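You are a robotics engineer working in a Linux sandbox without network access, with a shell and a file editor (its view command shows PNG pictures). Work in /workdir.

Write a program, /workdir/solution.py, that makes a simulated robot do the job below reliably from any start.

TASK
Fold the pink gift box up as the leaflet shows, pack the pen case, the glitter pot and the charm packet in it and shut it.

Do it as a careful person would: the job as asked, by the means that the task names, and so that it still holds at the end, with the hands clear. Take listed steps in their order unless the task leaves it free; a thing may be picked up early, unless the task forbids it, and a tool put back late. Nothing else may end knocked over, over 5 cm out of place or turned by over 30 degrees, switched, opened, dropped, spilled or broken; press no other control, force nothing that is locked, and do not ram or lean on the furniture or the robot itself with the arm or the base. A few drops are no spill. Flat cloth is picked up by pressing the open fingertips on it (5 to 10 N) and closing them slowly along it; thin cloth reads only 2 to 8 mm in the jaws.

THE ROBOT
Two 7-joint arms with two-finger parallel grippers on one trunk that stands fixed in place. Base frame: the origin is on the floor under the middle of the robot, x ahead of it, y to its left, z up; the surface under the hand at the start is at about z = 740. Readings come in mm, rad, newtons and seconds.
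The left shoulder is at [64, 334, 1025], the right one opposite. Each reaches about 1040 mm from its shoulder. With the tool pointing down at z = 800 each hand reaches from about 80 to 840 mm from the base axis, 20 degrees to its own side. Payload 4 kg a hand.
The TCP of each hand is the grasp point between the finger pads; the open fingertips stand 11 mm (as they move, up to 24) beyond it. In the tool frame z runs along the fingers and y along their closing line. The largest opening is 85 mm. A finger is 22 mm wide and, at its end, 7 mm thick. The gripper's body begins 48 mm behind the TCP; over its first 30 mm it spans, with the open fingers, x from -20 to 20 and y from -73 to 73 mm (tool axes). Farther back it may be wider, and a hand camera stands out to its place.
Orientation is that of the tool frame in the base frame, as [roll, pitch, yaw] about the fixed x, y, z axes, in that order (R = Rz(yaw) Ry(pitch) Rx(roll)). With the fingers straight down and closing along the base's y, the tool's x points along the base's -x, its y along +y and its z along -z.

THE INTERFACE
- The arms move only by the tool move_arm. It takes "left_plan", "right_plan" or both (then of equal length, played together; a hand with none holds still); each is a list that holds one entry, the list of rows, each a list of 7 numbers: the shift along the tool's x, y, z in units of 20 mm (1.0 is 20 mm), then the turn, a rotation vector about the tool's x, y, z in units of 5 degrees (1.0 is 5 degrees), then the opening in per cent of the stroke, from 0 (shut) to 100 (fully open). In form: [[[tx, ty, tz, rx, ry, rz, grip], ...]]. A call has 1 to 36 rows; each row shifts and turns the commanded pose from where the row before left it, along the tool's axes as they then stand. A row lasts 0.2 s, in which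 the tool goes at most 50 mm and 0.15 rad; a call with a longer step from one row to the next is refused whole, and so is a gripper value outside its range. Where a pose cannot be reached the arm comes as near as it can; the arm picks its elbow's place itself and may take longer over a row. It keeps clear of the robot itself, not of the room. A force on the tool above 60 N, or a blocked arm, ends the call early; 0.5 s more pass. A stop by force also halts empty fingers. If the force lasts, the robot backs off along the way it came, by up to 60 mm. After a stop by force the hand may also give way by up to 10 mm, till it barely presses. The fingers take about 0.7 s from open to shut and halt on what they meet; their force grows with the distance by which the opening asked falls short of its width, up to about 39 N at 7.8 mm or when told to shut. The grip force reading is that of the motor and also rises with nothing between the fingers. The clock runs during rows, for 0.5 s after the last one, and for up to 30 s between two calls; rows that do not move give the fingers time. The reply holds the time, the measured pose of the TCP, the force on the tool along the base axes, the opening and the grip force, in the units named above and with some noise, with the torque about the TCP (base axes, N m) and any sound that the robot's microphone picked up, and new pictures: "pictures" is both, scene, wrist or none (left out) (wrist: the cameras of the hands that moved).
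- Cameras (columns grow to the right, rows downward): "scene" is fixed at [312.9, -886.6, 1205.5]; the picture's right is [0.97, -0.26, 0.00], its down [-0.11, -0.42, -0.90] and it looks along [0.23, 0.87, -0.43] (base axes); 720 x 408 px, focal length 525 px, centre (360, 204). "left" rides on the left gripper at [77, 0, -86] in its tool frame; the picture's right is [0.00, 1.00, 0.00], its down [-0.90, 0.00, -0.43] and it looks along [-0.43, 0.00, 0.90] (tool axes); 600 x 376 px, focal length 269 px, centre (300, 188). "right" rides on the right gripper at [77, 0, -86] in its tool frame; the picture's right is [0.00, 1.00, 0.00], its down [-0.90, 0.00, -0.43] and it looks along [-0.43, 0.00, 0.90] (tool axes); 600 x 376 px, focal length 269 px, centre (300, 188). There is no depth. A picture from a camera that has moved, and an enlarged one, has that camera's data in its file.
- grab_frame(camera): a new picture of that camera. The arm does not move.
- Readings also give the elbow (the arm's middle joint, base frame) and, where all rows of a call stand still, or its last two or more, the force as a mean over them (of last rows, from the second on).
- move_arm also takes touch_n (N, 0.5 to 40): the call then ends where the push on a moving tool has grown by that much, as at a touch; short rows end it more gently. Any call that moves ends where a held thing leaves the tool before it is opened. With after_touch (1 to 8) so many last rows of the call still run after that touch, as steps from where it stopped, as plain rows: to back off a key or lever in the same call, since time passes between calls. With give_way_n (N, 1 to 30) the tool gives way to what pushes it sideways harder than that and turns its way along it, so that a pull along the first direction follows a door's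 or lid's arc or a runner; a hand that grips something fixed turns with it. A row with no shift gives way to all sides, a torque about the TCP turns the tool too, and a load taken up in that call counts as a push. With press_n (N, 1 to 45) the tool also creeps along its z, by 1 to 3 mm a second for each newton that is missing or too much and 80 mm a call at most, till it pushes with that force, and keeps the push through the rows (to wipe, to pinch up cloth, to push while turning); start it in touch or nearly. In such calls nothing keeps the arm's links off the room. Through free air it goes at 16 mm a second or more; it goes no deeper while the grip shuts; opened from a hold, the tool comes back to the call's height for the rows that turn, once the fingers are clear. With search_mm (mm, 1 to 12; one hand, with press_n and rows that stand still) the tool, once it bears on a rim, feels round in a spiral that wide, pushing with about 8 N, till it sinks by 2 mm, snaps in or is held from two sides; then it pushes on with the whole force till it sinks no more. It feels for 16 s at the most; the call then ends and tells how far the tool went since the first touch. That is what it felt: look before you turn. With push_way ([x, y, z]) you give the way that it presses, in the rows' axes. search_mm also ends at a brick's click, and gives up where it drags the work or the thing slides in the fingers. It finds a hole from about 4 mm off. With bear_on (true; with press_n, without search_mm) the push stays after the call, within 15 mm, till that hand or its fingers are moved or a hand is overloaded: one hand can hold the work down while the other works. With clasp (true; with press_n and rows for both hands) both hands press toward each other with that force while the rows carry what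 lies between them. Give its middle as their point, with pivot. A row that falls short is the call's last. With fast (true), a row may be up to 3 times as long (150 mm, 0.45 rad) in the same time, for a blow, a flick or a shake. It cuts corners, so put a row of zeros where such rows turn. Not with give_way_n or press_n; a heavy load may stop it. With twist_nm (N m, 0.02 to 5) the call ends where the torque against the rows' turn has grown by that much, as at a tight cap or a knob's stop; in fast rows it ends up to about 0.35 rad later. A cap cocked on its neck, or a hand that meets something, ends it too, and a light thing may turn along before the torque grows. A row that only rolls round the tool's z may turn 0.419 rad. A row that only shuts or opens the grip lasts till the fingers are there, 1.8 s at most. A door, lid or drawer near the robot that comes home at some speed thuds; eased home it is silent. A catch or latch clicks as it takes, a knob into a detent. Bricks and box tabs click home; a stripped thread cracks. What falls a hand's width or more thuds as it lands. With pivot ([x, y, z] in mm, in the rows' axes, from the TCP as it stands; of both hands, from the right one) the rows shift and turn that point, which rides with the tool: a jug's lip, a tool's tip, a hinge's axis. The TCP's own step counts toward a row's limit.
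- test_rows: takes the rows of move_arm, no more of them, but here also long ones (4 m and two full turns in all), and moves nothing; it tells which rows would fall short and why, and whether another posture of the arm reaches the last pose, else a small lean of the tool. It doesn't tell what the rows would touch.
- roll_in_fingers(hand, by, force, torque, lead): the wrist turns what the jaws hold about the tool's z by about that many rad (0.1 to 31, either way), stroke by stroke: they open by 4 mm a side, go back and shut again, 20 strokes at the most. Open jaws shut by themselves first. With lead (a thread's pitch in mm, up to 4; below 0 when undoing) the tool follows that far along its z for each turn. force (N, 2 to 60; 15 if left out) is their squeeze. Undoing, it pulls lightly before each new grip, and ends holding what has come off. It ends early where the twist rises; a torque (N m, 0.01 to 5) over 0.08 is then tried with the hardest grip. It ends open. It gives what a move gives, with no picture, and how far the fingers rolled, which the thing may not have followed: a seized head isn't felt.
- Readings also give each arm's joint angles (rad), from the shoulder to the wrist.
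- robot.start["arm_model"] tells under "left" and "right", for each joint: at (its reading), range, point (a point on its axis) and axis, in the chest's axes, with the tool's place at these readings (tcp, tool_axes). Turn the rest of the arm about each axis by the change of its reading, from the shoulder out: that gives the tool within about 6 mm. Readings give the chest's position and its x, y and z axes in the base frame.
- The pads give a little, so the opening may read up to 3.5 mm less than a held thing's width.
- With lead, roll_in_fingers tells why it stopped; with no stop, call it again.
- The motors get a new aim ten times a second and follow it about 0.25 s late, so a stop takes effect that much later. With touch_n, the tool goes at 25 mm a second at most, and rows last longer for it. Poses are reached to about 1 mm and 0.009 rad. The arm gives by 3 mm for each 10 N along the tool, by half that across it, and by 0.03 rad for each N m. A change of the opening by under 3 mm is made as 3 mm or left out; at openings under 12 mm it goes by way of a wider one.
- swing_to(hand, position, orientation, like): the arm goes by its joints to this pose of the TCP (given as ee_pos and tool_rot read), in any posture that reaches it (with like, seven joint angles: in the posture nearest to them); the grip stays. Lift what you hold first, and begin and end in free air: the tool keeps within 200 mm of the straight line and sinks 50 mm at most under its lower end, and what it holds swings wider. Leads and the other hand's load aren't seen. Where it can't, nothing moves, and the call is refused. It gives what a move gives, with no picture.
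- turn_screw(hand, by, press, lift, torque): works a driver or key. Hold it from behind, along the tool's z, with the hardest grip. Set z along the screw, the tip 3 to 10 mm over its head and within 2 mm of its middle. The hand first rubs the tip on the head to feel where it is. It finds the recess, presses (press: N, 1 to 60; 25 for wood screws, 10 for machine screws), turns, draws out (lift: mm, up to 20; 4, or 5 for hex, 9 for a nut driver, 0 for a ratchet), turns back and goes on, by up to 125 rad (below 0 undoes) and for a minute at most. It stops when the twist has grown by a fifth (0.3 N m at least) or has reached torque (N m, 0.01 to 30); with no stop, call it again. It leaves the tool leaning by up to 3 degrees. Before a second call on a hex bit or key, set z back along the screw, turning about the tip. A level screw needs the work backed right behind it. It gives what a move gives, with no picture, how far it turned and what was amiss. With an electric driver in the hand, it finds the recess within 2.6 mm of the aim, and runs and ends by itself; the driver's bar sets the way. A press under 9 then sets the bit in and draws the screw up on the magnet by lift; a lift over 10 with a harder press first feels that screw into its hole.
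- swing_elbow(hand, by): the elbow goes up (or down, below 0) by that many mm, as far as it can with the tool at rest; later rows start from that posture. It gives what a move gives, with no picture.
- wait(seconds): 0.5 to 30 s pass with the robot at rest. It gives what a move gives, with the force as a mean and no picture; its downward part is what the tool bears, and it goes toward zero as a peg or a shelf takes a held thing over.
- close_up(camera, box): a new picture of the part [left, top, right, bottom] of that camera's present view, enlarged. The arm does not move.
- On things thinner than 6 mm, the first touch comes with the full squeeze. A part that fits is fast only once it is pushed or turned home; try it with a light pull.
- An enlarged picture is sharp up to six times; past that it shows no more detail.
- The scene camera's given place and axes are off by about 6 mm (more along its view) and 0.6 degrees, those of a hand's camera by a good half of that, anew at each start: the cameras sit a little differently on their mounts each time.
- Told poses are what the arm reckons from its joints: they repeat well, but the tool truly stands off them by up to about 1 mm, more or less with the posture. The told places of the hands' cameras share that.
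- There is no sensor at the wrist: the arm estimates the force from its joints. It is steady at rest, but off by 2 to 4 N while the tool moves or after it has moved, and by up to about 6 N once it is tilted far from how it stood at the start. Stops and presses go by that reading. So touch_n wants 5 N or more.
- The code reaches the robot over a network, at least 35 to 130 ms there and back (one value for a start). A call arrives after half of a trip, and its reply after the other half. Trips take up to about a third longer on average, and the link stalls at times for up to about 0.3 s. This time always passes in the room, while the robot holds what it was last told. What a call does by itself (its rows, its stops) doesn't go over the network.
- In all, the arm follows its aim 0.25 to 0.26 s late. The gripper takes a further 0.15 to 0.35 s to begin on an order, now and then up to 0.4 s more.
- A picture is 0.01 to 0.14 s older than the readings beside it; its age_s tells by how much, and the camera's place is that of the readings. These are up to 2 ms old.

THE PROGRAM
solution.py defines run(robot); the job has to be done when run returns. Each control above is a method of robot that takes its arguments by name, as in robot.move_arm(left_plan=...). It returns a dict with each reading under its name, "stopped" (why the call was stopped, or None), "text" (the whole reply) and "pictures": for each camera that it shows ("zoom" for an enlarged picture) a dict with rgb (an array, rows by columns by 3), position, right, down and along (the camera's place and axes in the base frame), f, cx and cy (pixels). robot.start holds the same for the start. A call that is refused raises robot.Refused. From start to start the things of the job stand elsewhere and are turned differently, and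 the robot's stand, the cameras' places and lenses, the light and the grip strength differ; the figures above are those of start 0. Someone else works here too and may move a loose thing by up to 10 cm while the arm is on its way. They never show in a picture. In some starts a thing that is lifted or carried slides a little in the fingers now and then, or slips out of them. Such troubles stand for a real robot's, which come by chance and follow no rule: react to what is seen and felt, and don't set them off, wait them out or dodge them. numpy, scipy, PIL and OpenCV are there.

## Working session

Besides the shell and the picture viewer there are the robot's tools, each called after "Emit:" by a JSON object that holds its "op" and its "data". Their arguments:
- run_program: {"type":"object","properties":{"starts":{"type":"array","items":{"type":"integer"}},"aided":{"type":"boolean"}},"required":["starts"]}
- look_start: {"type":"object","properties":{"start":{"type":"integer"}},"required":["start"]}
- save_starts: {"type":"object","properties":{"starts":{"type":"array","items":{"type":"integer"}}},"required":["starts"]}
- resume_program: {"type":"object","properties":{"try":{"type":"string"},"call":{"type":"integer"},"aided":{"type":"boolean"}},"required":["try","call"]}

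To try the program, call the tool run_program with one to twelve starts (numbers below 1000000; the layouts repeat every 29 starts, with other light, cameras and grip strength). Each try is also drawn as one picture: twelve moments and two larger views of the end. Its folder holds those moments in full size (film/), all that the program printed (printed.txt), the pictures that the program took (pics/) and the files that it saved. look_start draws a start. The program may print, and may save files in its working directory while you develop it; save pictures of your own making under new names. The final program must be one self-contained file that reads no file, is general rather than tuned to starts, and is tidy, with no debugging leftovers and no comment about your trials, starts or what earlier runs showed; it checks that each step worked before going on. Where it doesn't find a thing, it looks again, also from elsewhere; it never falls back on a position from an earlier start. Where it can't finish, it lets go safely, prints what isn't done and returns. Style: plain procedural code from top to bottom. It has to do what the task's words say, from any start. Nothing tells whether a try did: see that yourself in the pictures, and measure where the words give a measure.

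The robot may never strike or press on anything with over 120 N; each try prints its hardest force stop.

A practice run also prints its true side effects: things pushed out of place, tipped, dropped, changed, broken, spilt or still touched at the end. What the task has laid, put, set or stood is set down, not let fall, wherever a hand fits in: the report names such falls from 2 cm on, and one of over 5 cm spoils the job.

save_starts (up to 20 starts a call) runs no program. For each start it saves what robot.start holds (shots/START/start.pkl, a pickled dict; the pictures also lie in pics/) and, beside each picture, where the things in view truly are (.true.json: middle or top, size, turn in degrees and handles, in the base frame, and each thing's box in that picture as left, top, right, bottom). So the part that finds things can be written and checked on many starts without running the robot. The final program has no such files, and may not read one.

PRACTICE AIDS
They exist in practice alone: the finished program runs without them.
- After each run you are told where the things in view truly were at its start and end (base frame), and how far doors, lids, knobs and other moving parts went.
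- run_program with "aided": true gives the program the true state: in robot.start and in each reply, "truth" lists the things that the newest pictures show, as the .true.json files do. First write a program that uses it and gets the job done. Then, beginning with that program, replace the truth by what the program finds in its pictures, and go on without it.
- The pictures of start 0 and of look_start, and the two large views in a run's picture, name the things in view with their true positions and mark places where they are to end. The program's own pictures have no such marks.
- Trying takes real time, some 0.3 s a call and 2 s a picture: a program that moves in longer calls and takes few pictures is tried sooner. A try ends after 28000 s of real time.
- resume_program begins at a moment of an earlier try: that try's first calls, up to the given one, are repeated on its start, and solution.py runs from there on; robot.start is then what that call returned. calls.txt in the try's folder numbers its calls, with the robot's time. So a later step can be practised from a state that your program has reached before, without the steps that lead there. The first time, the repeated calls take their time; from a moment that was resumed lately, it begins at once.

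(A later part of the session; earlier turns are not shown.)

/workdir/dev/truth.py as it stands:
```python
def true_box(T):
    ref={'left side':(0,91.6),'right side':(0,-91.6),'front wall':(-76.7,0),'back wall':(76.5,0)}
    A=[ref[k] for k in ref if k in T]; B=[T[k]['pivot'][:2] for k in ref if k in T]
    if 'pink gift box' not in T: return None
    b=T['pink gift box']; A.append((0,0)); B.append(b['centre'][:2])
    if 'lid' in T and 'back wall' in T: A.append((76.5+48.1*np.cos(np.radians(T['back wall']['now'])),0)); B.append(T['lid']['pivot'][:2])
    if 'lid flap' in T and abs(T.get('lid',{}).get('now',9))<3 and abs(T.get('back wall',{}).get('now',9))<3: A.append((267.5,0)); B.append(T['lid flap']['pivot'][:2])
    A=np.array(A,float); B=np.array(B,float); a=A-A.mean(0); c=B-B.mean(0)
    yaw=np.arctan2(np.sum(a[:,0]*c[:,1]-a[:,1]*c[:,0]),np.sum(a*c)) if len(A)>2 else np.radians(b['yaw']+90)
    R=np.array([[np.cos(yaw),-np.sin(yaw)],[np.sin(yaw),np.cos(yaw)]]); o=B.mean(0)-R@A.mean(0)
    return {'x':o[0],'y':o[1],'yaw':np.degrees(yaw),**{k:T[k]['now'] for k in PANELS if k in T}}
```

```bash
cd /workdir; sed -n 1,330p src/p4.py
```

```text
# ---------------------------------------------------------------- finding things and setting them out

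def go_over(hand, x, y, height, camera):
    """Bring a hand over a place given in the base frame, its camera toward that heading."""
    travel(hand, tip(local(box, [x, y, TABLE + height]), tool(heading(camera - box["yaw"]))))


def side_views():
    for hand in BOTH:
        go_over(hand, box["x"] - 30, box["y"] + hand * 190, 260, 0)
    return take_views(BOTH)


def survey():
    """Find the blank, and from its outline in several pictures how the hand cameras really sit."""
    first = {hand: robot.start["pictures"][NAME.get(hand, "scene")] for hand in (None, *BOTH)}
    warmth.update({hand: colour_cast(make_view(picture, hand)) for hand, picture in first.items()})
    scan_box([make_view(picture, hand) for hand, picture in first.items()], 260, range(-72, 73, 6))
    for _ in range(3):
        go_to_look(BOTH, 60)
        views = take_views(BOTH)
        scan_box(views, 150, range(-40, 41, 4))
        views += side_views()
        if fit_box(views, calibrate=True):
            return views
    raise Trouble("the flat box is not to be found")


def find_item(name, views):
    """Note the item's place, from the given pictures or else from new ones around the box."""
    near = items.get(name, {"x": box["x"], "y": box["y"], "yaw": 0.0})
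    found = spot_item(name, near, 550, views)
    side = LEFT if near["y"] > box["y"] else RIGHT
    lookouts = [(hand, x, box["y"] + hand * y, hand * camera) for hand in (side, -side)
                for x, y, camera in ((400, 280, 0), (520, 250, 0), (470, 260, -60), (330, 330, 20), (480, 380, -30))]
    for hand, x, y, camera in [(side, near["x"] - 20, near["y"], 0)] * (name in items) + lookouts:
        if not found:
            if np.linalg.norm(aim[-hand][0][:2] - [x, y]) < 280:
                go_to_look([-hand], 0, 300)
            go_over(hand, x, y, 250, camera)
            found = spot_item(name, {**near, "x": x, "y": y}, 400, take_views([hand]))
    if not found:
        raise Trouble(f"the {name} is not to be found")
    items[name] = found


def room(points, but=None):
    """How far the nearest of some points of the base frame lies beside any item."""
    beside = [np.abs(local(state, points)) - ITEMS[name][1].max(axis=0) for name, state in items.items() if name != but]
    return np.linalg.norm(np.maximum(beside, 0)[..., :2], axis=-1).min()


def past_walls(points):
    """How far each point of the base frame lies outside the middle of the box's walls; below 0 inside."""
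    return np.max(np.abs(local(box, points))[..., :2] - [73, 92], axis=-1)


def clear_lane(y):
    """The y nearest to the given one at which the fingers have room on both sides of the box."""
    corners = np.vstack([place(state, ITEMS[name][1]) for name, state in items.items()])
    sides = corners[past_walls(corners) > 0, 1]
    low = max(sides[sides < box["y"]], default=-np.inf) + 195
    high = min(sides[sides > box["y"]], default=np.inf) - 195
    return np.clip(y, low, high) if low < high else (low + high) / 2


def look_round():
    """Find the box and the things around it anew, and move the box's home out of their way."""
    look(BOTH, 70)
    views = side_views()
    for name, state in items.items():
        items[name] = spot_item(name, state, 150, views) or state
    home["y"] = clear_lane(home["y"])


def carry_poses(hand):
    """The hand's poses while it takes the box along to its home."""
    position, axes, width = aim[hand]
    count = int(np.hypot(home["x"] - box["x"], home["y"] - box["y"]) / 8 + abs(box["yaw"]) / 2) + 2
    stages = np.linspace(*([state[key] for key in home] for state in (box, home)), count + 1)[1:]
    return [(place(stage, local(box, position)), turn(Z, stage["yaw"] - box["yaw"]) @ axes, width)
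            for stage in (dict(zip(home, values)) for values in stages)]


def at_home(slack):
    return all(abs(box[key] - home[key]) < slack * most for key, most in (("x", 10), ("y", 15), ("yaw", 4)))


def slide_blank():
    """Take the flat blank lightly by its side edges and slide it home."""
    u = max(range(-50, 51, 10), key=lambda u: min(50, room(place(box, [[u, 158, 0], [u, -158, 0]]))) + u / 20)
    for hand in BOTH:
        travel(hand, tip([u, hand * 156, 130], tool(U)))
    expected = place(box, [100, 0, 0])
    if not fit_box(take_views(BOTH)) or np.linalg.norm(place(box, [100, 0, 0]) - expected) > 15:
        raise Trouble("the blank has been moved")
    move_hands({hand: [tip([u, hand * 156, 50], tool(U))] for hand in BOTH})
    move_hands({hand: [tip([u, hand * 156, 6], tool(U))] for hand in BOTH}, touch_n=10)
    move_hands({hand: [tip([u, hand * v, -1], tool(U)) for v in (156, 144)] for hand in BOTH}, step=4, still=1)
    move_hands({hand: carry_poses(hand) for hand in BOTH}, still=1)
    box.update(home)
    move_hands({hand: [shifted(hand, hand * 10 * V), shifted(hand, [0, hand * 10, 30])] for hand in BOTH}, step=8)


def slide_by_wall(hand, u, v, axes):
    """Pinch an upright wall at (u, v) and slide the box home by it."""
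    travel(hand, tip([u, v, 130], axes, width=30))
    move(hand, [tip([u, v, 30], axes, width=30)], touch_n=10)
    move(hand, [shifted(hand, width=0)], still=3)
    if opening(hand) < 1:
        raise Trouble("the wall is not in the fingers")
    move(hand, carry_poses(hand), still=1)
    move(hand, [shifted(hand, width=30)], still=3)
    box.update(home)


def bring_home(slack=1.0):
    """Slide the box to its home, in the way that its state allows, unless it lies near enough."""
    if at_home(slack):
        return True
    if reading["clicks"] >= 2:
        slide_by_wall(-near_hand(), -73, 0, outward(-near_hand()))
    elif box.get("right side", 0.0) >= 75:
        slide_by_wall(RIGHT, 0, -91.6, tool(U))
    else:
        slide_blank()
    look_round()
    return at_home(slack)


# ---------------------------------------------------------------- folding

def near_hand():
    """The hand on whose side the box lies: it has the reach for the far end, the other for the near end."""
    return LEFT if box["y"] > 0 else RIGHT


def finger_at(crease, way, axes, out, up):
    """The pose with the fingers' side facing a crease, `out` from it along `way`, and their end `up` high."""
    return against(crease + out * way + (up + 7 * abs(axes[2, 1])) * Z, -way, axes)


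def bite(hand, crease, way, length, axes):
    """Push the fingertips on a flat panel's edge hard enough to lift it by friction; gives the overlap."""
    come_down(hand, *(finger_at(crease, way, axes, length + 6, up) for up in (60, 8)))
    rest, depth = force(hand), 7.0
    move(hand, [finger_at(crease, way, axes, out, -1.5) for out in (length + 6, length - depth)], step=4, still=2)
    for _ in range(4):
        felt = force(hand) - rest
        missing = 15 - (felt @ way - 0.4 * max(felt[2], 0))
        if missing < 2:
            break
        depth += np.clip(0.6 * missing, 2, 5)
        move(hand, [finger_at(crease, way, axes, length - depth, -1.5)], step=3, still=2)
    return depth


def bend_up(hand, name, along, length, axes, top, dwell):
    """Lift a panel by its edge, bend it to `top` and keep it there, so that the crease takes a set."""
    _, point, way, _ = PANELS[name]
    crease = np.array([*point, 0.0]) + along

    def swept(radius, angle, beside=0.0):
        return finger_at(crease, way, axes, radius * cos(angle) + beside * sin(angle),
                         radius * sin(angle) + beside * (1 - cos(angle)))

    if box.get(name, 0.0) < 20:
        depth = bite(hand, crease, way, length, axes)
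        move(hand, [swept(length - depth, angle) for angle in np.linspace(0, 45, 13)], step=10)
        move(hand, [finger_at(crease, way, axes, length + 4, up) for up in (0.7 * (length - depth), 1)], step=8)
    else:
        come_down(hand, *(finger_at(crease, way, axes, length + 6, up) for up in (60, 2)))
    move(hand, [swept(length - 10, angle) for angle in np.linspace(2, 90, 16)], step=6)
    over = [swept(length - 10, angle, CARD / 2) for angle in np.linspace(92, top, 2 + int((top - 92) / 9))]
    move(hand, over, step=12)
    wait(dwell)
    move(hand, over[::-1] + [finger_at(crease, way, axes, 28, up) for up in (length - 5, 70)], step=15)


def bend_ear(hand, end, top):
    """Sweep the front (-1) or back (+1) ear of the hand's upright side inward."""
    def swept(angle, radius=40, up=14):
        return tip([end * (73.2 + radius * cos(angle)), hand * (91.6 - radius * sin(angle)), up], outward(hand))

    come_down(hand, swept(-75, 48, 74), swept(-75, 48))
    move(hand, [swept(angle) for angle in np.linspace(-60, top, 16)], step=15)
    wait(7)
    move(hand, [swept(angle) for angle in np.linspace(top - 15, 45, 6)] + [swept(45, up=74)], step=20)


def fold_side(hand):
    """Stand the hand's side up, while the other hand holds the base."""
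    side, front_ear, back_ear = (f"{NAME[hand]} {part}" for part in ("side", "front ear", "back ear"))
    hold(-hand, [0, -hand * 25, CARD], outward(-hand, 20), 38, 0)
    if box.get(side, 0.0) < 75:
        doubts.extend([{side: range(0, 111, 4)}, {front_ear: range(-60, 1, 5)}, {back_ear: range(-60, 1, 5)}])
        travel(hand, tip([0, hand * 150, 130], outward(hand)))
        bend_up(hand, side, 0 * U, 48, outward(hand), 175, 12)
        box.update({side: 88.0, front_ear: -40.0, back_ear: -40.0})
    finish_holding(hand, 0)
    return box[side] >= 75


def fold_ears(hand):
    """Turn the two ears of the hand's side in, while the other hand holds the base."""
    ears = {f"{NAME[hand]} front ear": (-1, 140), f"{NAME[hand]} back ear": (1, 138)}
    hold(-hand, [0, -hand * 25, CARD], outward(-hand, 20), 38, 0)
    for ear, (end, top) in ears.items():
        if doubts:
            look_at_held(hand, 0)
        if box[ear] < 82:
            doubts.append({ear: range(-60, 96, 5)})
            travel(hand, tip([0, hand * 150, 130], outward(hand)))
            bend_ear(hand, end, top)
            box[ear] = 92.0
    finish_holding(hand, 0)
    return min(box[ear] for ear in ears) >= 82


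def raise_front(hand, v):
    """Lift the front wall by the inner wall's edge till it stands and the inner wall points inward."""
    crease, axes = np.array([-76.7, v, 0.0]), tool(U)

    def arc(angles, radii):
        return [finger_at(crease, -U, axes, radius * cos(angle), radius * sin(angle))
                for angle, radius in np.broadcast(angles, radii)]

    travel(hand, tip([-185, v, 130], axes))
    extent = -np.vstack(box_solids(box))[:, 0].min()
    if extent < 135:
        come_down(hand, *(finger_at(crease, -U, axes, 70, up) for up in (60, 3)))
        move(hand, arc(np.linspace(5, 88, 15), 40), step=8)
        wait(6)
        move(hand, [finger_at(crease, -U, axes, 4, 64)], step=10)
        return
    if box.get("wall top", 0.0) < 15:
        depth = bite(hand, crease, -U, 100.3, axes)
        move(hand, arc(np.r_[0:30:2, 30:59:4], 100.3 - depth), step=12)
        box.update({"front wall": 5.0, "wall top": 24.0})
        move(hand, [finger_at(crease, -U, axes, 108, up) for up in (60, 110)], step=15)
        locate_box(take_views([hand]))
    # The fingers start anew well below the edge, so that they cannot slip off it.
    angles = np.linspace(3, 114, 32)
    move(hand, [finger_at(crease, -U, axes, 108, up) for up in (60, 5)], touch_n=10)
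    move(hand, arc(angles, np.interp(angles, [3, 22, 51], [94, 78, 68])), step=10)


def roll_inner_wall(hand, v):
    """Roll the inner wall down with one open finger, then pinch both walls so that the tabs pass."""
    def inner_pad(u, up, width):
        return tip([u, v, up], outward(hand), y=hand * width / 2, width=width)

    def rolled(angle, radius):
        u, up = -69.9 + radius * cos(angle) + 1.4 * sin(angle), 48.2 - radius * sin(angle) + 1.4 * cos(angle)
        return inner_pad(u, up, u + 84)

    move(hand, [tip([-32, v, 58], tool(U))], step=6)
    move(hand, [tip([-32, v, 58], tool(heading(hand * angle))) for angle in np.linspace(0, 90, 13)])
    move(hand, [inner_pad(-32, 58, width) for width in np.linspace(7, 56, 8)], still=2)
    move(hand, [inner_pad(-32, 54, 54)] + [rolled(angle, 37.5) for angle in np.linspace(0, 50, 11)], still=1)
    move(hand, [rolled(angle, radius) for angle, radius in np.linspace([53, 39], [66, 42], 6)], still=2)
    for u, width in ((-68, 19), (-71, 10), (-73, 0)):
        move(hand, [(tip([u, v, 9], outward(hand), width=15)[0], outward(hand), width)], step=3, still=3)
    if opening(hand) < 5:
        raise Trouble("the front wall is not in the fingers")


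def press_tabs(hand, push):
    """Press on the front wall's top with that force, to drive the tabs into their slots."""
    def over(up):
        return against([-73, hand * 60, up], -Z, outward(hand, 25))

    move(hand, [over(75), over(60)], still=3)
    rest = force(hand)
    for up in range(47, 26, -3):
        move(hand, [over(up)], step=3, still=2)
        if force(hand)[2] - rest[2] > push:
            break
    wait(3)
    move(hand, [over(75)], step=15)


def fold_front():
    """Stand the front wall up and roll the inner wall over the ears till both tabs click home."""
    hand = -near_hand()
    hold(-hand, [35, -hand * 25, CARD], outward(-hand, 25), 38, -40)
    try:
        raise_front(hand, hand * 25)
    finally:
        doubts.append({"front wall": (0, 12, 50, 90), "wall top": (0, 35, 60, 90), "inner wall": (0, 30, 60, 90)})
    roll_inner_wall(hand, hand * 25)
    ease_off(-hand)
    move(-hand, [shifted(-hand, 68 * Z)])
    for width in (9.3, 8.2, 10.4, 7.5, 11.2):
        # A loose pinch of the right width keeps the tabs over their slots and lets them slide.
        move(hand, [shifted(hand, width=width)], still=4)
        press_tabs(-hand, 36)
        if reading["clicks"] >= 2:
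            break
        move(hand, [shifted(hand, width=0)], still=6)
    move(hand, [shifted(hand, width=16)], still=3)
    if reading["clicks"] >= 2:
        press_tabs(-hand, 42)
    move(hand, [shifted(hand, width=34)], still=3)
    move(hand, [shifted(hand, 70 * Z)], step=10)
    box.update({"front wall": 90.0, "wall top": 90.0, "inner wall": 90.0})
    move(-hand, [shifted(-hand, [0, -hand * 70, 55])])
    look(BOTH, 0)
    return reading["clicks"] >= 2 and box["front wall"] >= 75


def set_crease(hand, name, along, length, axes, way_in, top, dwell, least):
    """Bend a panel of the held lid, further each time, till it rests at the `least` angle or more."""
    for _ in range(3):
        if box.get(name, 0.0) >= least:
            break
        if box.get(name, 0.0) > 20:
            top = min(top + 1.6 * (least + 3 - box[name]), 176)
        doubts.append({name: range(0, 111, 3)})
        travel(hand, tip(way_in[0], axes))
        move(hand, [tip(point, axes) for point in way_in[1:]])
        bend_up(hand, name, along, length, axes, top, dwell)
        move(hand, [tip(point, axes) for point in way_in[::-1]])
        box[name] = least + 4.0
        look_at_held(hand, 170)
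    return box[name] >= least


def fold_lid_panels(hand, with_flap):
    """Crease the hand's wing of the lid till it stands, and perhaps the flap, which is left springy."""
```

```bash
cd /workdir; sed -n 330,616p src/p4.py
```

```text
    """Crease the hand's wing of the lid till it stands, and perhaps the flap, which is left springy."""
    wing = f"{NAME[hand]} lid wing"
    hold(-hand, [190, -hand * 25, CARD], outward(-hand, 20), 40, 170)
    way_in = [(210, hand * 145, 130), (210, hand * 145, 70)]
    done = set_crease(hand, wing, 210 * U, 40.3, outward(hand), way_in, 162, 10, 86)
    if with_flap:
        way_in = [(260, hand * 170, 130), (320, hand * 170, 70)]
        done &= set_crease(hand, "lid flap", hand * 20 * V, 39.5, tool(U, hand * V, 10), way_in, 100, 5, 50)
    doubts.append({wing: range(0, 111, 3)})
    finish_holding(hand, 130)
    return done and box[wing] >= 86


def on_wing(hand, lean, angle, slope, width=0.0):
    """The pose with the fingers astride the hand's wing, for the back wall's angle and the lid's slope."""
    point = [76.5 + 48 * cos(angle) + 70 * cos(slope) - 32 * sin(slope), hand * 86.7,
             1.4 + 48 * sin(angle) + 70 * sin(slope) + 32 * cos(slope)]
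    return place(box, point), tool(U, U, lean - slope), width


def lift_lid():
    """Lift the lid by a wing, which breaks the crease of the back wall and spares the lid's own."""
    angle = box.get("back wall", 0.0)
    stages = np.linspace([angle, angle + box.get("lid", 0.0)], [78, 65.5], 21)
    hand, lean = min(((hand, lean) for hand in BOTH for lean in (4, 14, 24)),
                     key=lambda way: max(posture(way[0], on_wing(*way, *stage))[1] for stage in stages[::20]))
    hold(-hand, [-10, -hand * 30, CARD], outward(-hand, 20), 25, 120)
    doubts.append({"back wall": range(0, 70, 3), "lid": range(0, 60, 10)})
    travel(hand, tip([160, hand * 86.7, 130], tool(U), width=45))
    position, axes, _ = on_wing(hand, lean, *stages[0])
    come_down(hand, (position - 55 * axes[:, 2], axes, 45), (position, axes, 45))
    move(hand, [shifted(hand, width=0)], still=3)
    if opening(hand) < 1:
        raise Trouble("the wing is not in the fingers")
    move(hand, [on_wing(hand, lean, *stage) for stage in stages[1:]], step=15)
    wait(6)
    move(hand, [shifted(hand, width=45)], still=4)
    move(hand, [shifted(hand, [-15, 0, 60]), (place(box, [120, hand * 150, 230]), tool(U), 45)])
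    box.update({"back wall": 26.0, "lid": 0.0})
    finish_holding(hand, 100)
    return box["back wall"] >= 14


def behind_lid(hand, u, v, angle):
    """The pose with the fingers' side at (u, v), as high as the lid's far part when it stands at that angle."""
    return tip([u, v, max(190 * sin(angle) - 25, 10)], tool(U, hand * V, 10), x=-11)


def lid_arc(hand, start, end):
    return [behind_lid(hand, 76.5 + 190 * cos(angle), 0, angle)
            for angle in np.linspace(start, end, 2 + int(abs(end - start) / 6))]


def push_lid_up(hand, top):
    """Bring the fingers in from the side, behind the lid and its flap, and push the lid up to that angle."""
    start = box["back wall"]
    behind = np.vstack(box_solids({**box, "lid flap": 45}))[:, 0].max() + 21
    travel(hand, behind_lid(hand, 220, hand * 190, 90))
    move(hand, [behind_lid(hand, behind, hand * 170, start)])
    come_down(hand, behind_lid(hand, behind, hand * 100, start), behind_lid(hand, behind, 0, start))
    move(hand, lid_arc(hand, start + 3, top), step=15)


def hold_rim(hand):
    """Hold the box by the front wall's outer rim, where the hand is out of the lid's way."""
    hold(hand, [-81, 0, 47], tool(-U, -U, 20), 22, 80)


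def stand_back_wall():
    """Push the lid and the back wall past upright, so that they stay raised by themselves."""
    hand = near_hand()
    hold_rim(-hand)
    doubts.append({"back wall": range(0, 100, 2)})
    push_lid_up(hand, 98)
    wait(8)
    move(hand, lid_arc(hand, 90, 40), step=30)
    move(hand, [behind_lid(hand, 250, v, 42) for v in (0, hand * 170)] + [behind_lid(hand, 220, hand * 190, 90)])
    box["back wall"] = 44.0
    finish_holding(hand, 80)
    return box["back wall"] >= 30


# ---------------------------------------------------------------- packing

def floor_room(points):
    """How far all the points keep within the part of the floor that the lid's wings and flap leave free."""
    return np.min([67.5, 83.5] - np.abs(local(box, points)[:, :2] - [4.5, 0]))


def grip_turn(name, hand):
    """The heading for the camera and the lean toward it with which the hand best takes the item."""
    state = items[name]
    length, width, _ = ITEMS[name][1].max(axis=0)
    between = 15 if len(ITEMS[name][1]) > 8 else 180 if length > width else 90
    turns = (state["yaw"] + np.arange(0, 360, between) + 180) % 360 - 180
    ease = -hand * 60 if length > width else 0

    def awkwardness(choice):
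        camera, lean = choice
        centre = place(state, [0, 0, 4])
        fingers = [centre + side * (width + 12) * heading(camera + 90) for side in BOTH]
        space = min(*np.sign(past_walls(centre)) * past_walls(fingers) - 4, room(fingers, name))
        way = heading(camera - box["yaw"])
        strain = posture(hand, tip(local(box, centre), tool(way, way, lean)))[1]
        return max(26 - space, 0) + abs(camera - ease) / 30 + abs(lean) / 5 + 200 * strain

    return min(((camera, lean) for camera in turns if abs(camera - ease) <= 100 for lean in (0, 18, -18)),
               key=awkwardness)


def gripping(point, camera, lean, width):
    """The pose with the fingers' lowest corner as high as the point, and their middle over it."""
    way = heading(camera - box["yaw"])
    return tip(point + 11 * abs(sin(lean)) * Z, tool(way, way, lean), width=width)


def pick(name, hand):
    """Look at the item from close by and grip it. Gives the tool's lean."""
    width = 2 * ITEMS[name][1][:, 1].max()

    def over(height, gap):
        return gripping(local(box, place(items[name], height * Z)), camera, lean, gap)

    for _ in range(4):
        camera, lean = grip_turn(name, hand)
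        travel(hand, over(150, STROKE))
        views = take_views([hand])
        move(hand, [over(65, STROKE)], still=1)
        views += take_views([hand])
        found = spot_item(name, items[name], 80, views)
        if found and np.hypot(found["x"] - items[name]["x"], found["y"] - items[name]["y"]) < 12:
            break
        move(hand, [over(200, STROKE)], still=1)
        find_item(name, take_views([hand]))
    else:
        raise Trouble(f"the {name} does not keep its place")
    if len(ITEMS[name][1]) == 8:
        camera += (found["yaw"] - camera + 45) % 90 - 45
    items[name] = found
    gap = width + (22 if past_walls(place(found, [0, 0, 0])) > width / 2 + 40 else 9)
    move(hand, [over(60, gap)], still=3)
    move(hand, [over(5, gap)], touch_n=10)
    move(hand, [(*over(5, width)[:2], 10)], still=4)
    if not holds(hand) or opening(hand) > width + 4:
        raise Trouble(f"the {name} is not in the fingers")
    return lean


def holds(hand):
    return opening(hand) > aim[hand][2] + 4


def set_down(hand, pose):
    """Lower what is held till it bears, and let go of it there, unless it met something higher up."""
    try:
        move(hand, [pose], touch_n=8)
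    except Trouble:
        if holds(hand) and aim[hand][0][2] - pose[0][2] > 14:
            raise
    if holds(hand):
        move(hand, [shifted(hand, width=opening(hand) + 10)], still=4)
    move(hand, [shifted(hand, 70 * Z)], step=15)


def free_spot(name, hand):
    """The (u, v) and the camera's heading, near the usual ones, at which the item and the fingers fit in."""
    length, width, _ = ITEMS[name][1].max(axis=0)
    body = [(along, across, 0) for along in np.linspace(-length, length, 9) for across in np.linspace(-width, width, 4)]
    fingers = [(along, side * (width + 17), 0) for along in (-11, 11) for side in BOTH]

    def awkwardness(choice):
        u, v, camera = choice
        own, beside = (place(box, points @ turn(Z, camera).T + [u, v, 0]) for points in (body, fingers))
        space = min(room(own, name), room(beside, name), floor_room(own), floor_room(beside) + 9)
        return 30 * max(4 - space, 0) + np.hypot(u - usual[0], v - usual[1]) + abs(camera) / 3

    usual = SPOTS[name]
    spots = usual + np.mgrid[-90:91:6, -96:97:6].reshape(2, -1).T
    cameras = (-hand * 90,) if length > width else (0, -hand * 90)
    return min(((u, v, camera) for u, v in spots if max(abs(u), abs(v)) < 60 for camera in cameras), key=awkwardness)


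def carry_in(name, hand, lean):
    """Carry the gripped item in from the side and set it on the box's floor. Where that fails, it is put back."""
    *spot, camera = free_spot(name, hand)
    origin, width = aim[hand], opening(hand)

    def at(u, v, height):
        return *gripping(np.array([u, v, 5 + height]), box["yaw"] + camera, lean, width)[:2], origin[2]

    def carry_to(pose):
        if holds(hand):
            way.append(pose)
            move(hand, [pose], step=25, still=1)
            items[name] = {"x": pose[0][0], "y": pose[0][1], "yaw": box["yaw"] + camera}

    way, start = [], items[name]
    v = local(box, origin[0])[1]
    try:
        carry_to(shifted(hand, 68 * Z))
        if abs(v) > 90:
            carry_to(shifted(hand, hand * max(190 - abs(v), 0) * V))
            carry_to(at(20, hand * 190, 68))
            look([-hand], 0, 200)
        carry_to(at(*spot, 68))
        if holds(hand):
            set_down(hand, at(*spot, CARD - 1.5))
    except Trouble:
        if holds(hand):
            move(hand, way[::-1], step=25)
            set_down(hand, origin)
            items[name] = start
        raise


def pack(name):
    """Put one item on the box's floor, and see where it lies, as it may have slipped on the way."""
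    hand = LEFT if items[name]["y"] > box["y"] else RIGHT
    go_to_look([-hand], 0, 200)
    carry_in(name, hand, pick(name, hand))
    views = take_views([hand])
    rise(hand, 200)
    views += take_views([hand])
    if not locate_box(views[1:] + take_views([-hand])):
        look(BOTH, 0)
    find_item(name, views)
    return floor_room(place(items[name], ITEMS[name][1])) > 0


# ---------------------------------------------------------------- shutting

def on_lid(hand, slope):
    """The pose with the shut fingertips on the lid's outside when it has that slope, the back wall upright."""
    share = np.clip((slope - 95) / 30, 0, 1)
    point = [76.5 + 108 * cos(slope) + 1.4 * sin(slope), 0, 49.4 + 108 * sin(slope) - 1.4 * cos(slope)]
    axes = tool(heading(hand * 90 * share), (1 - share) * hand * V + share * U, 10 + 16 * share)
    return against(point, np.array([-sin(slope), 0, cos(slope)]), axes)


def astride_hinge(hand, slope, u, width=72):
    """The pose with one open finger on the lid at that slope and the other at u, behind the back wall."""
    lean = min(26, 188 - slope)
    reach = width + 7 * (slope + lean < 180)
    up = 49.4 - (1.4 + reach * sin(180 - slope - lean) - (u - 76.5) * sin(slope)) / cos(slope)
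    return tip([u, 0, up], tool(hand * V, U, lean), y=hand * width / 2, width=width)


def on_flap(lid, flap):
    """The pose with the fingertips on the flap's outside, for these slopes of the lid and of the flap."""
    point = [76.5 + 143 * cos(lid) + 26 * cos(flap) + 1.4 * sin(flap), 0,
             49.4 + 143 * sin(lid) + 26 * sin(flap) - 1.4 * cos(flap)]
    return tip(point, tool(-U, -U, 12), x=-11)


def shut_lid():
    """Swing the lid over with one hand, tuck its flap behind the front wall with the other, press it home."""
    rear = near_hand()
    front = -rear
    go_to_look(BOTH, 80)
    hold_rim(front)
    axes = tool(-U, -U, 12)
    doubts.extend([{"back wall": range(10, 91, 10), "lid": range(0, 97, 6)}, {"lid flap": range(48, 91, 6)}])
    push_lid_up(rear, 89)
    move(rear, [on_lid(rear, slope) for slope in np.linspace(95, 128, 14)], step=15, still=1)
    move(rear, [astride_hinge(rear, 128, 19 + 0.9 * width, width) for width in range(8, 73, 8)], still=2)
    move(rear, [astride_hinge(rear, slope, 84) for slope in np.linspace(130, 141, 6)], step=10, still=1)
    ease_off(front)
    move(front, [shifted(front, [-22, 0, 3]), tip([-108, 0, 105], axes, x=-11)], step=10)
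    move(rear, [astride_hinge(rear, slope, 84) for slope in np.linspace(143, 160, 9)], step=6)
    move(rear, [astride_hinge(rear, 160, 79)], step=3, still=1)
    move(front, [on_flap(160, slope) for slope in np.linspace(195, 268, 20)], step=10, still=1)
    move_hands({front: [on_flap(slope, 268 + 0.6 * (slope - 160)) for slope in np.linspace(161, 166, 6)],
                rear: [astride_hinge(rear, slope, 79) for slope in np.linspace(161, 166, 6)]}, still=1)
    move(front, [tip([-66, 0, 50], axes, x=-11)], step=3, still=1)
    move(rear, [astride_hinge(rear, slope, 79) for slope in np.linspace(167, 174, 8)], still=1)
    move(front, [tip([-71, 0, 50], axes, x=-11)], step=3, still=1)
    move(rear, [astride_hinge(rear, slope, 79) for slope in np.linspace(175, 182, 8)], still=1)
    move(front, [shifted(front, [-4, 0, 20]), against([-52, 0, 70], -Z, axes)], step=10)
    move(front, [against([-52, 0, 49], -Z, axes)], step=3, still=2)
    wait(8)
    move(rear, [shifted(rear, shift) for shift in ([10, 0, 8], [45, 0, 20], [45, 0, 100])], step=10)
    move(front, [against([-52, 0, 60], -Z, axes), against([-90, 0, 130], -Z, axes)], step=8)
    box.update({"back wall": 90.0, "lid": 90.0, "lid flap": 88.0})
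    look(BOTH, 0)
    return box["back wall"] + box["lid"] >= 174
```

```bash
cd /workdir; for s in 117 157 188 91; do echo "=== $s"; ls runs/061_start$s | grep -v '^v[0-9]' | tr '\n' ' '; echo; cat runs/061_start$s/printed.txt | head -30; done; cat dev/lg.sh; cat dev/mk.sh; ls dev
```

```text
=== 117
calls.txt film film.png log.txt pics printed.txt s01.png s02.png solution.py state_crease_one_wing_of_the_lid.pkl state_crease_the_other_wing_and_the_flap.pkl state_draw_the_box_nearer.pkl state_fold_the_front_wall.pkl state_lift_the_lid.pkl state_pack_the_charm_packet.pkl state_pack_the_glitter_pot.pkl state_pack_the_pen_case.pkl state_set_the_blank_square.pkl state_set_the_box_square.pkl state_shut_the_lid.pkl state_stand_the_back_wall_up.pkl state_stand_the_left_side_up.pkl state_stand_the_right_side_up.pkl state_turn_the_left_ears_in.pkl state_turn_the_right_ears_in.pkl 
=== 157
calls.txt film film.png log.txt pics printed.txt s01.png solution.py state_crease_one_wing_of_the_lid.pkl state_crease_the_other_wing_and_the_flap.pkl state_draw_the_box_nearer.pkl state_fold_the_front_wall.pkl state_lift_the_lid.pkl state_pack_the_charm_packet.pkl state_pack_the_glitter_pot.pkl state_pack_the_pen_case.pkl state_set_the_blank_square.pkl state_set_the_box_square.pkl state_shut_the_lid.pkl state_stand_the_back_wall_up.pkl state_stand_the_left_side_up.pkl state_stand_the_right_side_up.pkl state_turn_the_left_ears_in.pkl state_turn_the_right_ears_in.pkl 
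=== 188
calls.txt film film.png log.txt pics printed.txt s01.png solution.py state_crease_one_wing_of_the_lid.pkl state_crease_the_other_wing_and_the_flap.pkl state_draw_the_box_nearer.pkl state_fold_the_front_wall.pkl state_lift_the_lid.pkl state_pack_the_charm_packet.pkl state_pack_the_glitter_pot.pkl state_pack_the_pen_case.pkl state_set_the_blank_square.pkl state_set_the_box_square.pkl state_shut_the_lid.pkl state_stand_the_back_wall_up.pkl state_stand_the_left_side_up.pkl state_stand_the_right_side_up.pkl state_turn_the_left_ears_in.pkl state_turn_the_right_ears_in.pkl 
=== 91
calls.txt film film.png log.txt pics printed.txt s01.png solution.py state_crease_one_wing_of_the_lid.pkl state_crease_the_other_wing_and_the_flap.pkl state_draw_the_box_nearer.pkl state_fold_the_front_wall.pkl state_lift_the_lid.pkl state_pack_the_charm_packet.pkl state_pack_the_glitter_pot.pkl state_pack_the_pen_case.pkl state_set_the_blank_square.pkl state_set_the_box_square.pkl state_shut_the_lid.pkl state_stand_the_back_wall_up.pkl state_stand_the_left_side_up.pkl state_stand_the_right_side_up.pkl state_turn_the_left_ears_in.pkl state_turn_the_right_ears_in.pkl 
# lg.sh run-prefix [grep pattern]
for d in /workdir/runs/$1*; do echo "#### $(basename $d)"; if [ -n "$2" ]; then grep -E "$2" $d/log.txt; else cat $d/log.txt; fi | cut -c1-200; done
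cd /workdir; cat src/p[1-9].py > final.py
if [ "$1" = final ]; then cp final.py solution.py; else cat final.py dev/truth.py dev/hooks.py $@ > solution.py; fi
python3 -c "import ast;ast.parse(open('solution.py').read())"
bad.py
chain.py
cls.py
col.py
d.py
dry.py
e1.py
e10.py
e11.py
e12.py
e13.py
e14.py
e15.py
e16.py
e17.py
e18.py
e2.py
e3.py
e4.py
e5.py
e6.py
e7.py
e8.py
e9.py
ed.py
hooks.py
item.py
last.sh
lg.sh
lib0.py
lib1.py
lib2.py
mk.sh
mont.py
off.py
pcost.py
rect.py
reg.py
res.py
st.py
st2.py
st3.py
st4.py
t.py
tint.py
tint2.py
top.py
truth.py
x1.py
x2.py
x3.py
z.sh
```

```bash
cd /workdir; cat dev/hooks.py; tail -60 runs/061_start117/log.txt | cut -c1-260
```

```text
# ======== dev hooks
import pickle as _pk, time as _tm
np.set_printoptions(precision=1,suppress=True,linewidth=200)
_T={}; _N=[0]; _K={}
import builtins as _b
def print(*a):
    with open('log.txt','a') as f: _b.print(*a,file=f)
def _truth(r):
    for e in r.get('truth',[]) or []: _T[e['name'].replace('pink gift box ','')]=e
_note=note
def note(reply):
    _truth(reply); _note(reply)
    for l in reply['text'].split('\n'):
        if l.startswith('heard') or 'held thing' in l or 'reach' in l or 'short' in l: print('   TEXT',l[:200])
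def take_views(hands):
    out=[]
    for hand in hands:
        r=robot.grab_frame(camera=NAME[hand]); _truth(r); out.append(make_view(r['pictures'][NAME[hand]],hand)); out[-1]['pic']={**r['pictures'][NAME[hand]],'tool':measured(hand),'w':opening(hand)}
    return out
def _save(kind,views,**k):
    _N[0]+=1
    _pk.dump(dict(kind=kind,pics=[({**v['pic'],'rgb':cv2.imencode('.png',v['pic']['rgb'])[1]},v['hand']) for v in views if 'pic' in v],box=dict(box),mount={h:m.copy() for h,m in mount.items()},T=dict(_T),**k),open(f'v{_N[0]:03d}.pkl','wb'))
_short=lambda k:''.join(w[0] for w in k.split()).upper() if ' ' in k else k
_fit_box=fit_box
def fit_box(views,calibrate=False):
    _save('box',views,calibrate=calibrate); ok=_fit_box(views,calibrate); tb=true_box(_T) if _T else None
    s=f"  v{_N[0]} t={reading['t']:.0f} n={len(views)} {'ok' if ok else 'BAD'} ({box['x']:.0f},{box['y']:.0f},{box['yaw']:.1f})"
    if tb:
        s+=' err '+str(np.array([box[k]-tb[k] for k in('x','y','yaw')]))
    for k in PANELS:
        now=(box.get(k,0),tb.get(k,0) if tb else 0)
        if max(abs(np.array(now)-_K.get(k,(0,0))))>2.5: s+=f" {_short(k)}={now[0]:.0f}"+(f"/{now[1]:.0f}" if tb else ''); _K[k]=now
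    print(s)
    if calibrate: print('   warmth',np.round(list(warmth.values()),2).tolist(),'mount',mount[1].round(2).tolist(),mount[-1].round(2).tolist())
    return ok
_spot=spot_item
def spot_item(name,near,reach,views):
    _save('item',views,name=name,near=near,reach=reach); r=_spot(name,near,reach,views)
    s=f"  v{_N[0]} {name} "+(f"({r['x']:.0f},{r['y']:.0f},{r['yaw']:.0f})" if r else 'NONE')
    if r and name in _T: t=_T[name]; s+=f" err {r['x']-t['centre'][0]:.1f} {r['y']-t['centre'][1]:.1f} {(r['yaw']-t['yaw']+45)%90-45:.1f} z={t['centre'][2]:.0f} tilt={t['tilt']}"
    print(s); return r
def _wrap(n,show=False):
    f=globals()[n]
    def g(*a,**k):
        r=f(*a,**k)
        if show: print(f'   {n} ->',np.round(r,1))
        else: print(f"   {n} done t={reading['t']:.0f}",_angles(),'w',opening(1),opening(-1))
        return r
    globals()[n]=g
_A={}
def _angles():
    ch={_short(k):e['now'] for k,e in _T.items() if 'now' in e and abs(e['now']-_A.get(_short(k),0))>2}; _A.update(ch); return ch
for n in('bite','table_edge','clear_lane'): _wrap(n,True)
for n in('raise_front','roll_inner_wall','press_tabs'): _wrap(n)
_ch=clear_hands
def clear_hands():
    _snap('trouble'); _ch()
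_attempt=attempt
def attempt(what,step,*a):
    _pk.dump(dict(aim=aim,box=box,home=home,mount=mount,items=items,doubts=doubts,t=reading['t'],clicks=reading.get('clicks',0)),open(f"state_{what.replace(' ','_')}.pkl",'wb'))
    print('==',what,f"t={reading['t']:.1f}",[round(float(x)) if not isinstance(x,str) else x for x in a]); _attempt(what,step,*a)
# scene snapshots and true state during chosen steps
_W=[None,0]
def _snap(tag):
    r=robot.grab_frame(camera='scene'); p=r['pictures']['scene']; T={}
    for e in r.get('truth',[]) or []: T[e['name'].replace('pink gift box ','')]=e
    _T.update(T); _W[1]+=1
    c=project(make_view(p),place(box,[[20,0,70]]))[0].astype(int); im=np.pad(p['rgb'],((150,150),(150,150),(0,0)))[c[1]+150-85:c[1]+150+65,c[0]+150-110:c[0]+150+110]
    cv2.imwrite(f's{_W[1]:02d}.png',cv2.resize(im[...,::-1],None,fx=1.8,fy=1.8,interpolation=cv2.INTER_CUBIC))
    b=T.get('pink gift box'); pos=(*(local(box,b['centre'])[:2]).round(0),round(b['yaw']+90-box['yaw'])) if b else ''
    print(f"   s{_W[1]} {tag} t={reading['t']:.0f}",*pos,_angles(),'F',force(1).round(0),force(-1).round(0),'w',*[f"{opening(h):.1f}/{reading[NAME[h]+'_grip_force']:.0f}" for h in BOTH if aim[h][2]<80 and opening(h)>1])
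import sys as _sys
_mh=move_hands
def move_hands(paths,**k):
    f=_sys._getframe(1)
    if f.f_code.co_name=='move': f=f.f_back
    try: _mh(paths,**k)
    finally:
        if f.f_code.co_name in _SNAP: _snap(f'{f.f_code.co_name}:{f.f_lineno-f.f_code.co_firstlineno}')
_SNAP=()
_pick=pick
def pick(name,hand):
    r=_pick(name,hand); print('   gripped',name,round(opening(hand),1),'lean',r); return r
  v34 t=750 n=1 ok (416,-115,-1.2) err [ 2.7 -0.   0.3] FW=90/89
  v35 t=804 n=2 ok (415,-115,-1.1) err [2.  0.1 0. ] WT=84/92 BW=21/22 LLW=96/90 RLW=97/94
== stand the back wall up t=804.2 []
  v36 t=829 n=1 ok (414,-114,-1.3) err [ 0.9  0.4 -0.1] LF=52/50
  v37 t=884 n=2 ok (415,-115,-0.9) err [1.  0.3 0.1] BW=43/43 LF=55/50
== pack the pen case t=883.7 ['pen case']
  v38 pen case (565,241,22) err -0.5 -0.8 0.7 z=749 tilt=0
  v39 pen case (565,242,21) err -1.1 -0.3 0.4 z=749 tilt=0
  v40 pen case (566,242,21) err 0.5 0.3 0.2 z=749 tilt=0
   gripped pen case 29.6 lean 0
  v41 t=925 n=1 ok (415,-115,-1.1) err [ 1.  1. -0.] WT=82/92
  v42 t=938 n=2 ok (413,-116,-1.2) err [-0.1  0.  -0.2] LS=95/92
  v43 pen case (459,-115,-91) err -0.4 0.1 0.0 z=752 tilt=0
== pack the glitter pot t=937.6 ['glitter pot']
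  v44 glitter pot (427,-334,0) err 1.8 1.5 -2.0 z=750 tilt=0
   gripped glitter pot 43.5 lean 0
  v45 t=971 n=1 ok (415,-115,-0.9) err [1.8 0.3 0.2] WT=79/92 LLW=93/90
  v46 t=984 n=2 ok (415,-115,-1.0) err [1.  0.9 0.1]
  v47 glitter pot (392,-76,-1) err -1.0 1.4 -2.9 z=753 tilt=0
== pack the charm packet t=983.6 ['charm packet']
  v48 charm packet (526,-339,8) err 0.5 1.9 0.3 z=749 tilt=0
   gripped charm packet 49.3 lean 0
  v49 t=1006 n=1 ok (415,-115,-0.9) err [1.9 0.3 0.2]
  v50 t=1018 n=2 ok (415,-115,-1.0) err [1.3 0.7 0.1] WT=77/92 LBE=99/91
  v51 charm packet (392,-147,-1) err -0.6 1.4 0.3 z=752 tilt=0
== set the box square t=1017.7 []
== shut the lid t=1017.7 []
  v52 t=1048 n=1 ok (415,-115,-1.3) err [ 1.1  0.6 -0.1] LS=98/91 LLW=98/90
   TEXT stopped in row 6 (right hand): the held thing left the tool; the commanded pose is now the measured one
  v53 t=1138 n=2 ok (415,-116,-1.6) err [-1.6  0.4  0.1] BW=53/83 lid=51/54 LF=44/23 RBE=97/89
shut the lid: not right yet
  v54 t=1165 n=1 ok (417,-115,-1.7) err [ 3.3  0.5 -0.1] BW=53/50 lid=48/54
  v55 t=1253 n=2 BAD (417,-115,-1.7) err [58.9 -2.9  0.2] BW=90/52 lid=90/54 LF=48/-2 RBE=97/93
  v56 t=1253 n=2 ok (364,-113,-1.8) err [ 6.  -0.1  0.1] BW=60/52 lid=46/54 LF=90/-2
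shut the lid: not right yet
  v57 t=1281 n=2 ok (421,-114,0.2) err [6.2 0.1 0.2] FW=85/89 WT=74/90 IW=90/89
  v58 pen case (457,-113,-88) err 1.1 -0.2 -0.3 z=752 tilt=0
  v59 glitter pot (391,-77,-1) err 0.2 -1.1 -3.9 z=753 tilt=0
  v60 charm packet (393,-148,0) err 1.3 0.0 -0.8 z=752 tilt=0
   clear_lane -> -114.3
  v61 t=1330 n=1 ok (422,-114,0.0) err [ 6.9  0.7 -0.1]
  v62 t=1420 n=2 BAD (422,-114,0.0) err [118.6   1.   -0.1] BW=90/36 lid=96/51 LF=90/29 LLW=98/87 RLW=99/91
  v63 t=1420 n=2 ok (299,-115,0.3) err [-4.6 -0.2  0.2] BW=31/36 lid=55/51 LF=45/29 LS=95/90
shut the lid: not right yet
  v64 t=1448 n=2 ok (417,-114,0.1) err [1.  0.6 0.2] FW=91/89 BW=35/36 lid=51/51
  v65 pen case (458,-113,-89) err 0.8 0.8 -0.3 z=752 tilt=0
  v66 glitter pot (393,-77,-1) err 0.4 -0.9 -2.9 z=753 tilt=0
  v67 charm packet (395,-148,1) err 0.7 0.7 -0.4 z=752 tilt=0
   clear_lane -> -114.3
  v68 t=1494 n=1 ok (416,-114,0.0) err [0.6 0.8 0.1]
shut the lid: a move ended early: stopped in row 5 (right hand): the force on the tool passed its limit at 63 N (the readings are from after the stop); the commanded pose is now the measured one
   s1 trouble t=1530 -2.0 34.0 14 {'IW': 90.8, 'WT': 88.4, 'RBE': 116.7, 'RLW': 94.9, 'BW': 63.8, 'LS': 89.1, 'lid': 61.7, 'LBE': 116.9, 'LLW': 84.4, 'LF': 39.5} F [-1.  0. -0.] [ 3. -0.  6.] w 78.7/3
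  v69 t=1555 n=2 BAD (416,-114,0.0) err [44.1 19.2  3.2] BW=90/33 lid=60/38 LF=48/5
  v70 t=1555 n=2 BAD (356,-134,4.0) err [-15.9  -0.8   7.2] BW=40/33 lid=96/38
  v71 t=1562 n=2 BAD (416,-114,0.0) err [102.5  19.4   4.6] BW=90/25 lid=66/34
  v72 t=1562 n=2 BAD (286,-134,12.0) err [-27.5  -0.6  16.6] BW=60/25 lid=72/34
  v73 t=1572 n=2 BAD (416,-114,0.0) err [ 4.5 23.   3.3] BW=50/28 lid=96/34 LF=48/10
  v74 t=1572 n=2 BAD (396,-134,-4.0) err [-15.5   3.   -0.7] BW=10/28 lid=78/34
Not done: the box is not to be made out
   s2 trouble t=1572 6.0 -23.0 0 {'RBE': 92.7, 'BW': 27.9, 'lid': 34.4, 'LBE': 91.6, 'LF': 10.5} F [-3.  1. -1.] [-0. -0. -1.] w 2.9/15
```

View /workdir/runs/061_start117/film.png

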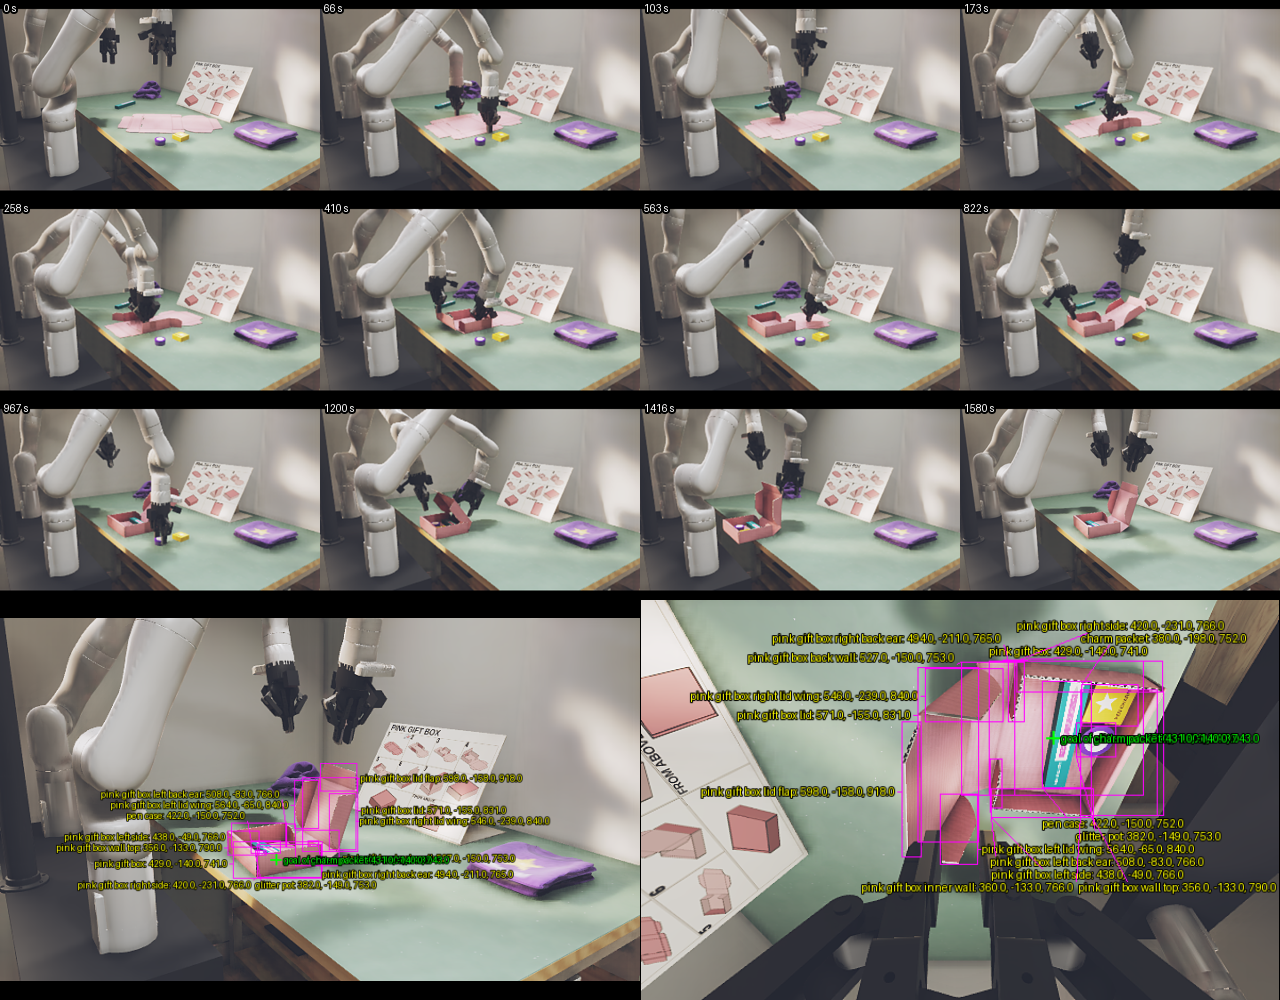

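```bash
cd /workdir; for s in 157 188 91; do echo "=== $s"; grep -nE '^[a-zN]|BAD|NONE|held thing|trouble|^==' runs/061_start$s/log.txt | cut -c1-240 | grep -v '^[0-9]*:== \(stand the\|turn the\|set the\|draw\|pack\)'; tail -12 runs/061_start$s/log.txt | cut -c1-240; done
```

```text
=== 157
30:turn the left ears in: the box has been moved
31:   s1 trouble t=320 -1.0 -0.0 0 {'LBE': -44.6, 'LS': 84.2, 'LFE': 97.1, 'RS': 87.9, 'RBE': 93.8, 'RFE': 95.1} F [-1.  2. -4.] [ 9. -9. 34.] w
44:== fold the front wall t=426.6 []
60:== crease one wing of the lid t=569.0 [1, 0]
65:== crease the other wing and the flap t=638.4 [-1, 1]
72:== lift the lid t=744.3 []
96:   TEXT stopped in row 8 (right hand): the held thing left the tool; the commanded pose is now the measured one
98:  v60 charm packet NONE
99:  v61 charm packet NONE
102:== shut the lid t=1014.7 []
104:   TEXT stopped in row 3 (right hand): the held thing left the tool; the commanded pose is now the measured one
   gripped charm packet 49.3 lean 0
  v58 t=1000 n=1 ok (412,-52,-0.3) err [ 1.2 -0.1  0.2]
   TEXT stopped in row 8 (right hand): the held thing left the tool; the commanded pose is now the measured one
  v59 t=1006 n=2 ok (411,-53,-0.3) err [-0.1 -0.2  0.1]
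  v60 charm packet NONE
  v61 charm packet NONE
  v62 charm packet (397,-91,6) err -3.6 10.1 15.8 z=768 tilt=90
== set the box square t=1014.7 []
== shut the lid t=1014.7 []
  v63 t=1044 n=1 ok (411,-53,-0.5) err [ 0.3 -0.2 -0.2] WT=76/92 LLW=96/90
   TEXT stopped in row 3 (right hand): the held thing left the tool; the commanded pose is now the measured one
  v64 t=1129 n=2 ok (414,-52,-0.3) err [ 3.4 -0.3 -0.1] FW=87/89 BW=90/87 lid=86/89 LF=90/90 LBE=100/90 RBE=97/90
=== 188
26:turn the right ears in: the box has been moved
27:   s1 trouble t=251 -1.0 1.0 0 {'LBE': -44.9, 'LS': 95.9, 'LFE': -44.9, 'RBE': -44.5, 'RS': 84.0, 'RFE': 96.2} F [ 9.  7. 31.] [-2. -1. -1.] w
44:== fold the front wall t=426.1 []
60:== crease one wing of the lid t=567.0 [-1, 0]
65:== crease the other wing and the flap t=635.8 [1, 1]
72:== lift the lid t=740.5 []
97:== shut the lid t=981.6 []
  v53 t=952 n=2 ok (380,5,-0.1) err [ 2.3 -0.9  0.1]
  v54 glitter pot (356,42,0) err -1.0 -0.2 -19.9 z=753 tilt=0
== pack the charm packet t=951.7 ['charm packet']
  v55 charm packet (469,-225,-13) err -0.1 0.2 0.3 z=749 tilt=0
   gripped charm packet 48.8 lean 0
  v56 t=971 n=1 ok (380,5,0.1) err [ 2.6 -1.6  0.3]
  v57 t=982 n=2 ok (379,5,0.1) err [ 1.  -0.9  0.2]
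  v58 charm packet (358,-29,0) err -1.4 0.1 0.1 z=752 tilt=0
== set the box square t=981.6 []
== shut the lid t=981.6 []
  v59 t=1010 n=1 ok (379,5,0.1) err [ 1.3 -1.6  0.4] WT=76/92
  v60 t=1093 n=2 ok (379,7,-0.2) err [ 1.9 -0.9  0.1] BW=88/88 lid=92/94 LF=90/85 LBE=99/90 RBE=97/90
=== 91
26:turn the right ears in: the box has been moved
27:   s1 trouble t=255 -1.0 -1.0 0 {'RS': 82.8, 'RFE': 98.5, 'RBE': -44.0, 'LS': 95.7, 'LFE': -44.7, 'LBE': -44.8} F [ 8.  8. 33.] [-1.  2.  0.] w
44:== fold the front wall t=432.1 []
60:== crease one wing of the lid t=575.4 [-1, 0]
65:== crease the other wing and the flap t=646.7 [1, 1]
72:== lift the lid t=753.1 []
97:== shut the lid t=1003.4 []
  v53 t=973 n=2 ok (416,39,0.4) err [0.5 0.6 0.1] RLW=99/90
  v54 glitter pot (392,77,1) err -1.8 1.2 11.9 z=753 tilt=0
== pack the charm packet t=973.0 ['charm packet']
  v55 charm packet (504,-224,-12) err -0.3 1.5 0.1 z=749 tilt=0
   gripped charm packet 49.2 lean 0
  v56 t=992 n=1 ok (417,38,0.8) err [ 1.2 -0.7  0.5]
  v57 t=1003 n=2 ok (416,38,0.6) err [ 0.7 -0.3  0.2] LLW=96/94
  v58 charm packet (393,5,1) err -1.3 0.8 0.4 z=752 tilt=0
== set the box square t=1003.4 []
== shut the lid t=1003.4 []
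  v59 t=1032 n=1 ok (416,38,0.7) err [ 0.  -0.6  0.3] WT=76/92
  v60 t=1117 n=2 ok (416,39,0.9) err [1.7 0.3 0. ] BW=87/88 lid=93/95 LF=90/85 LBE=97/90
```

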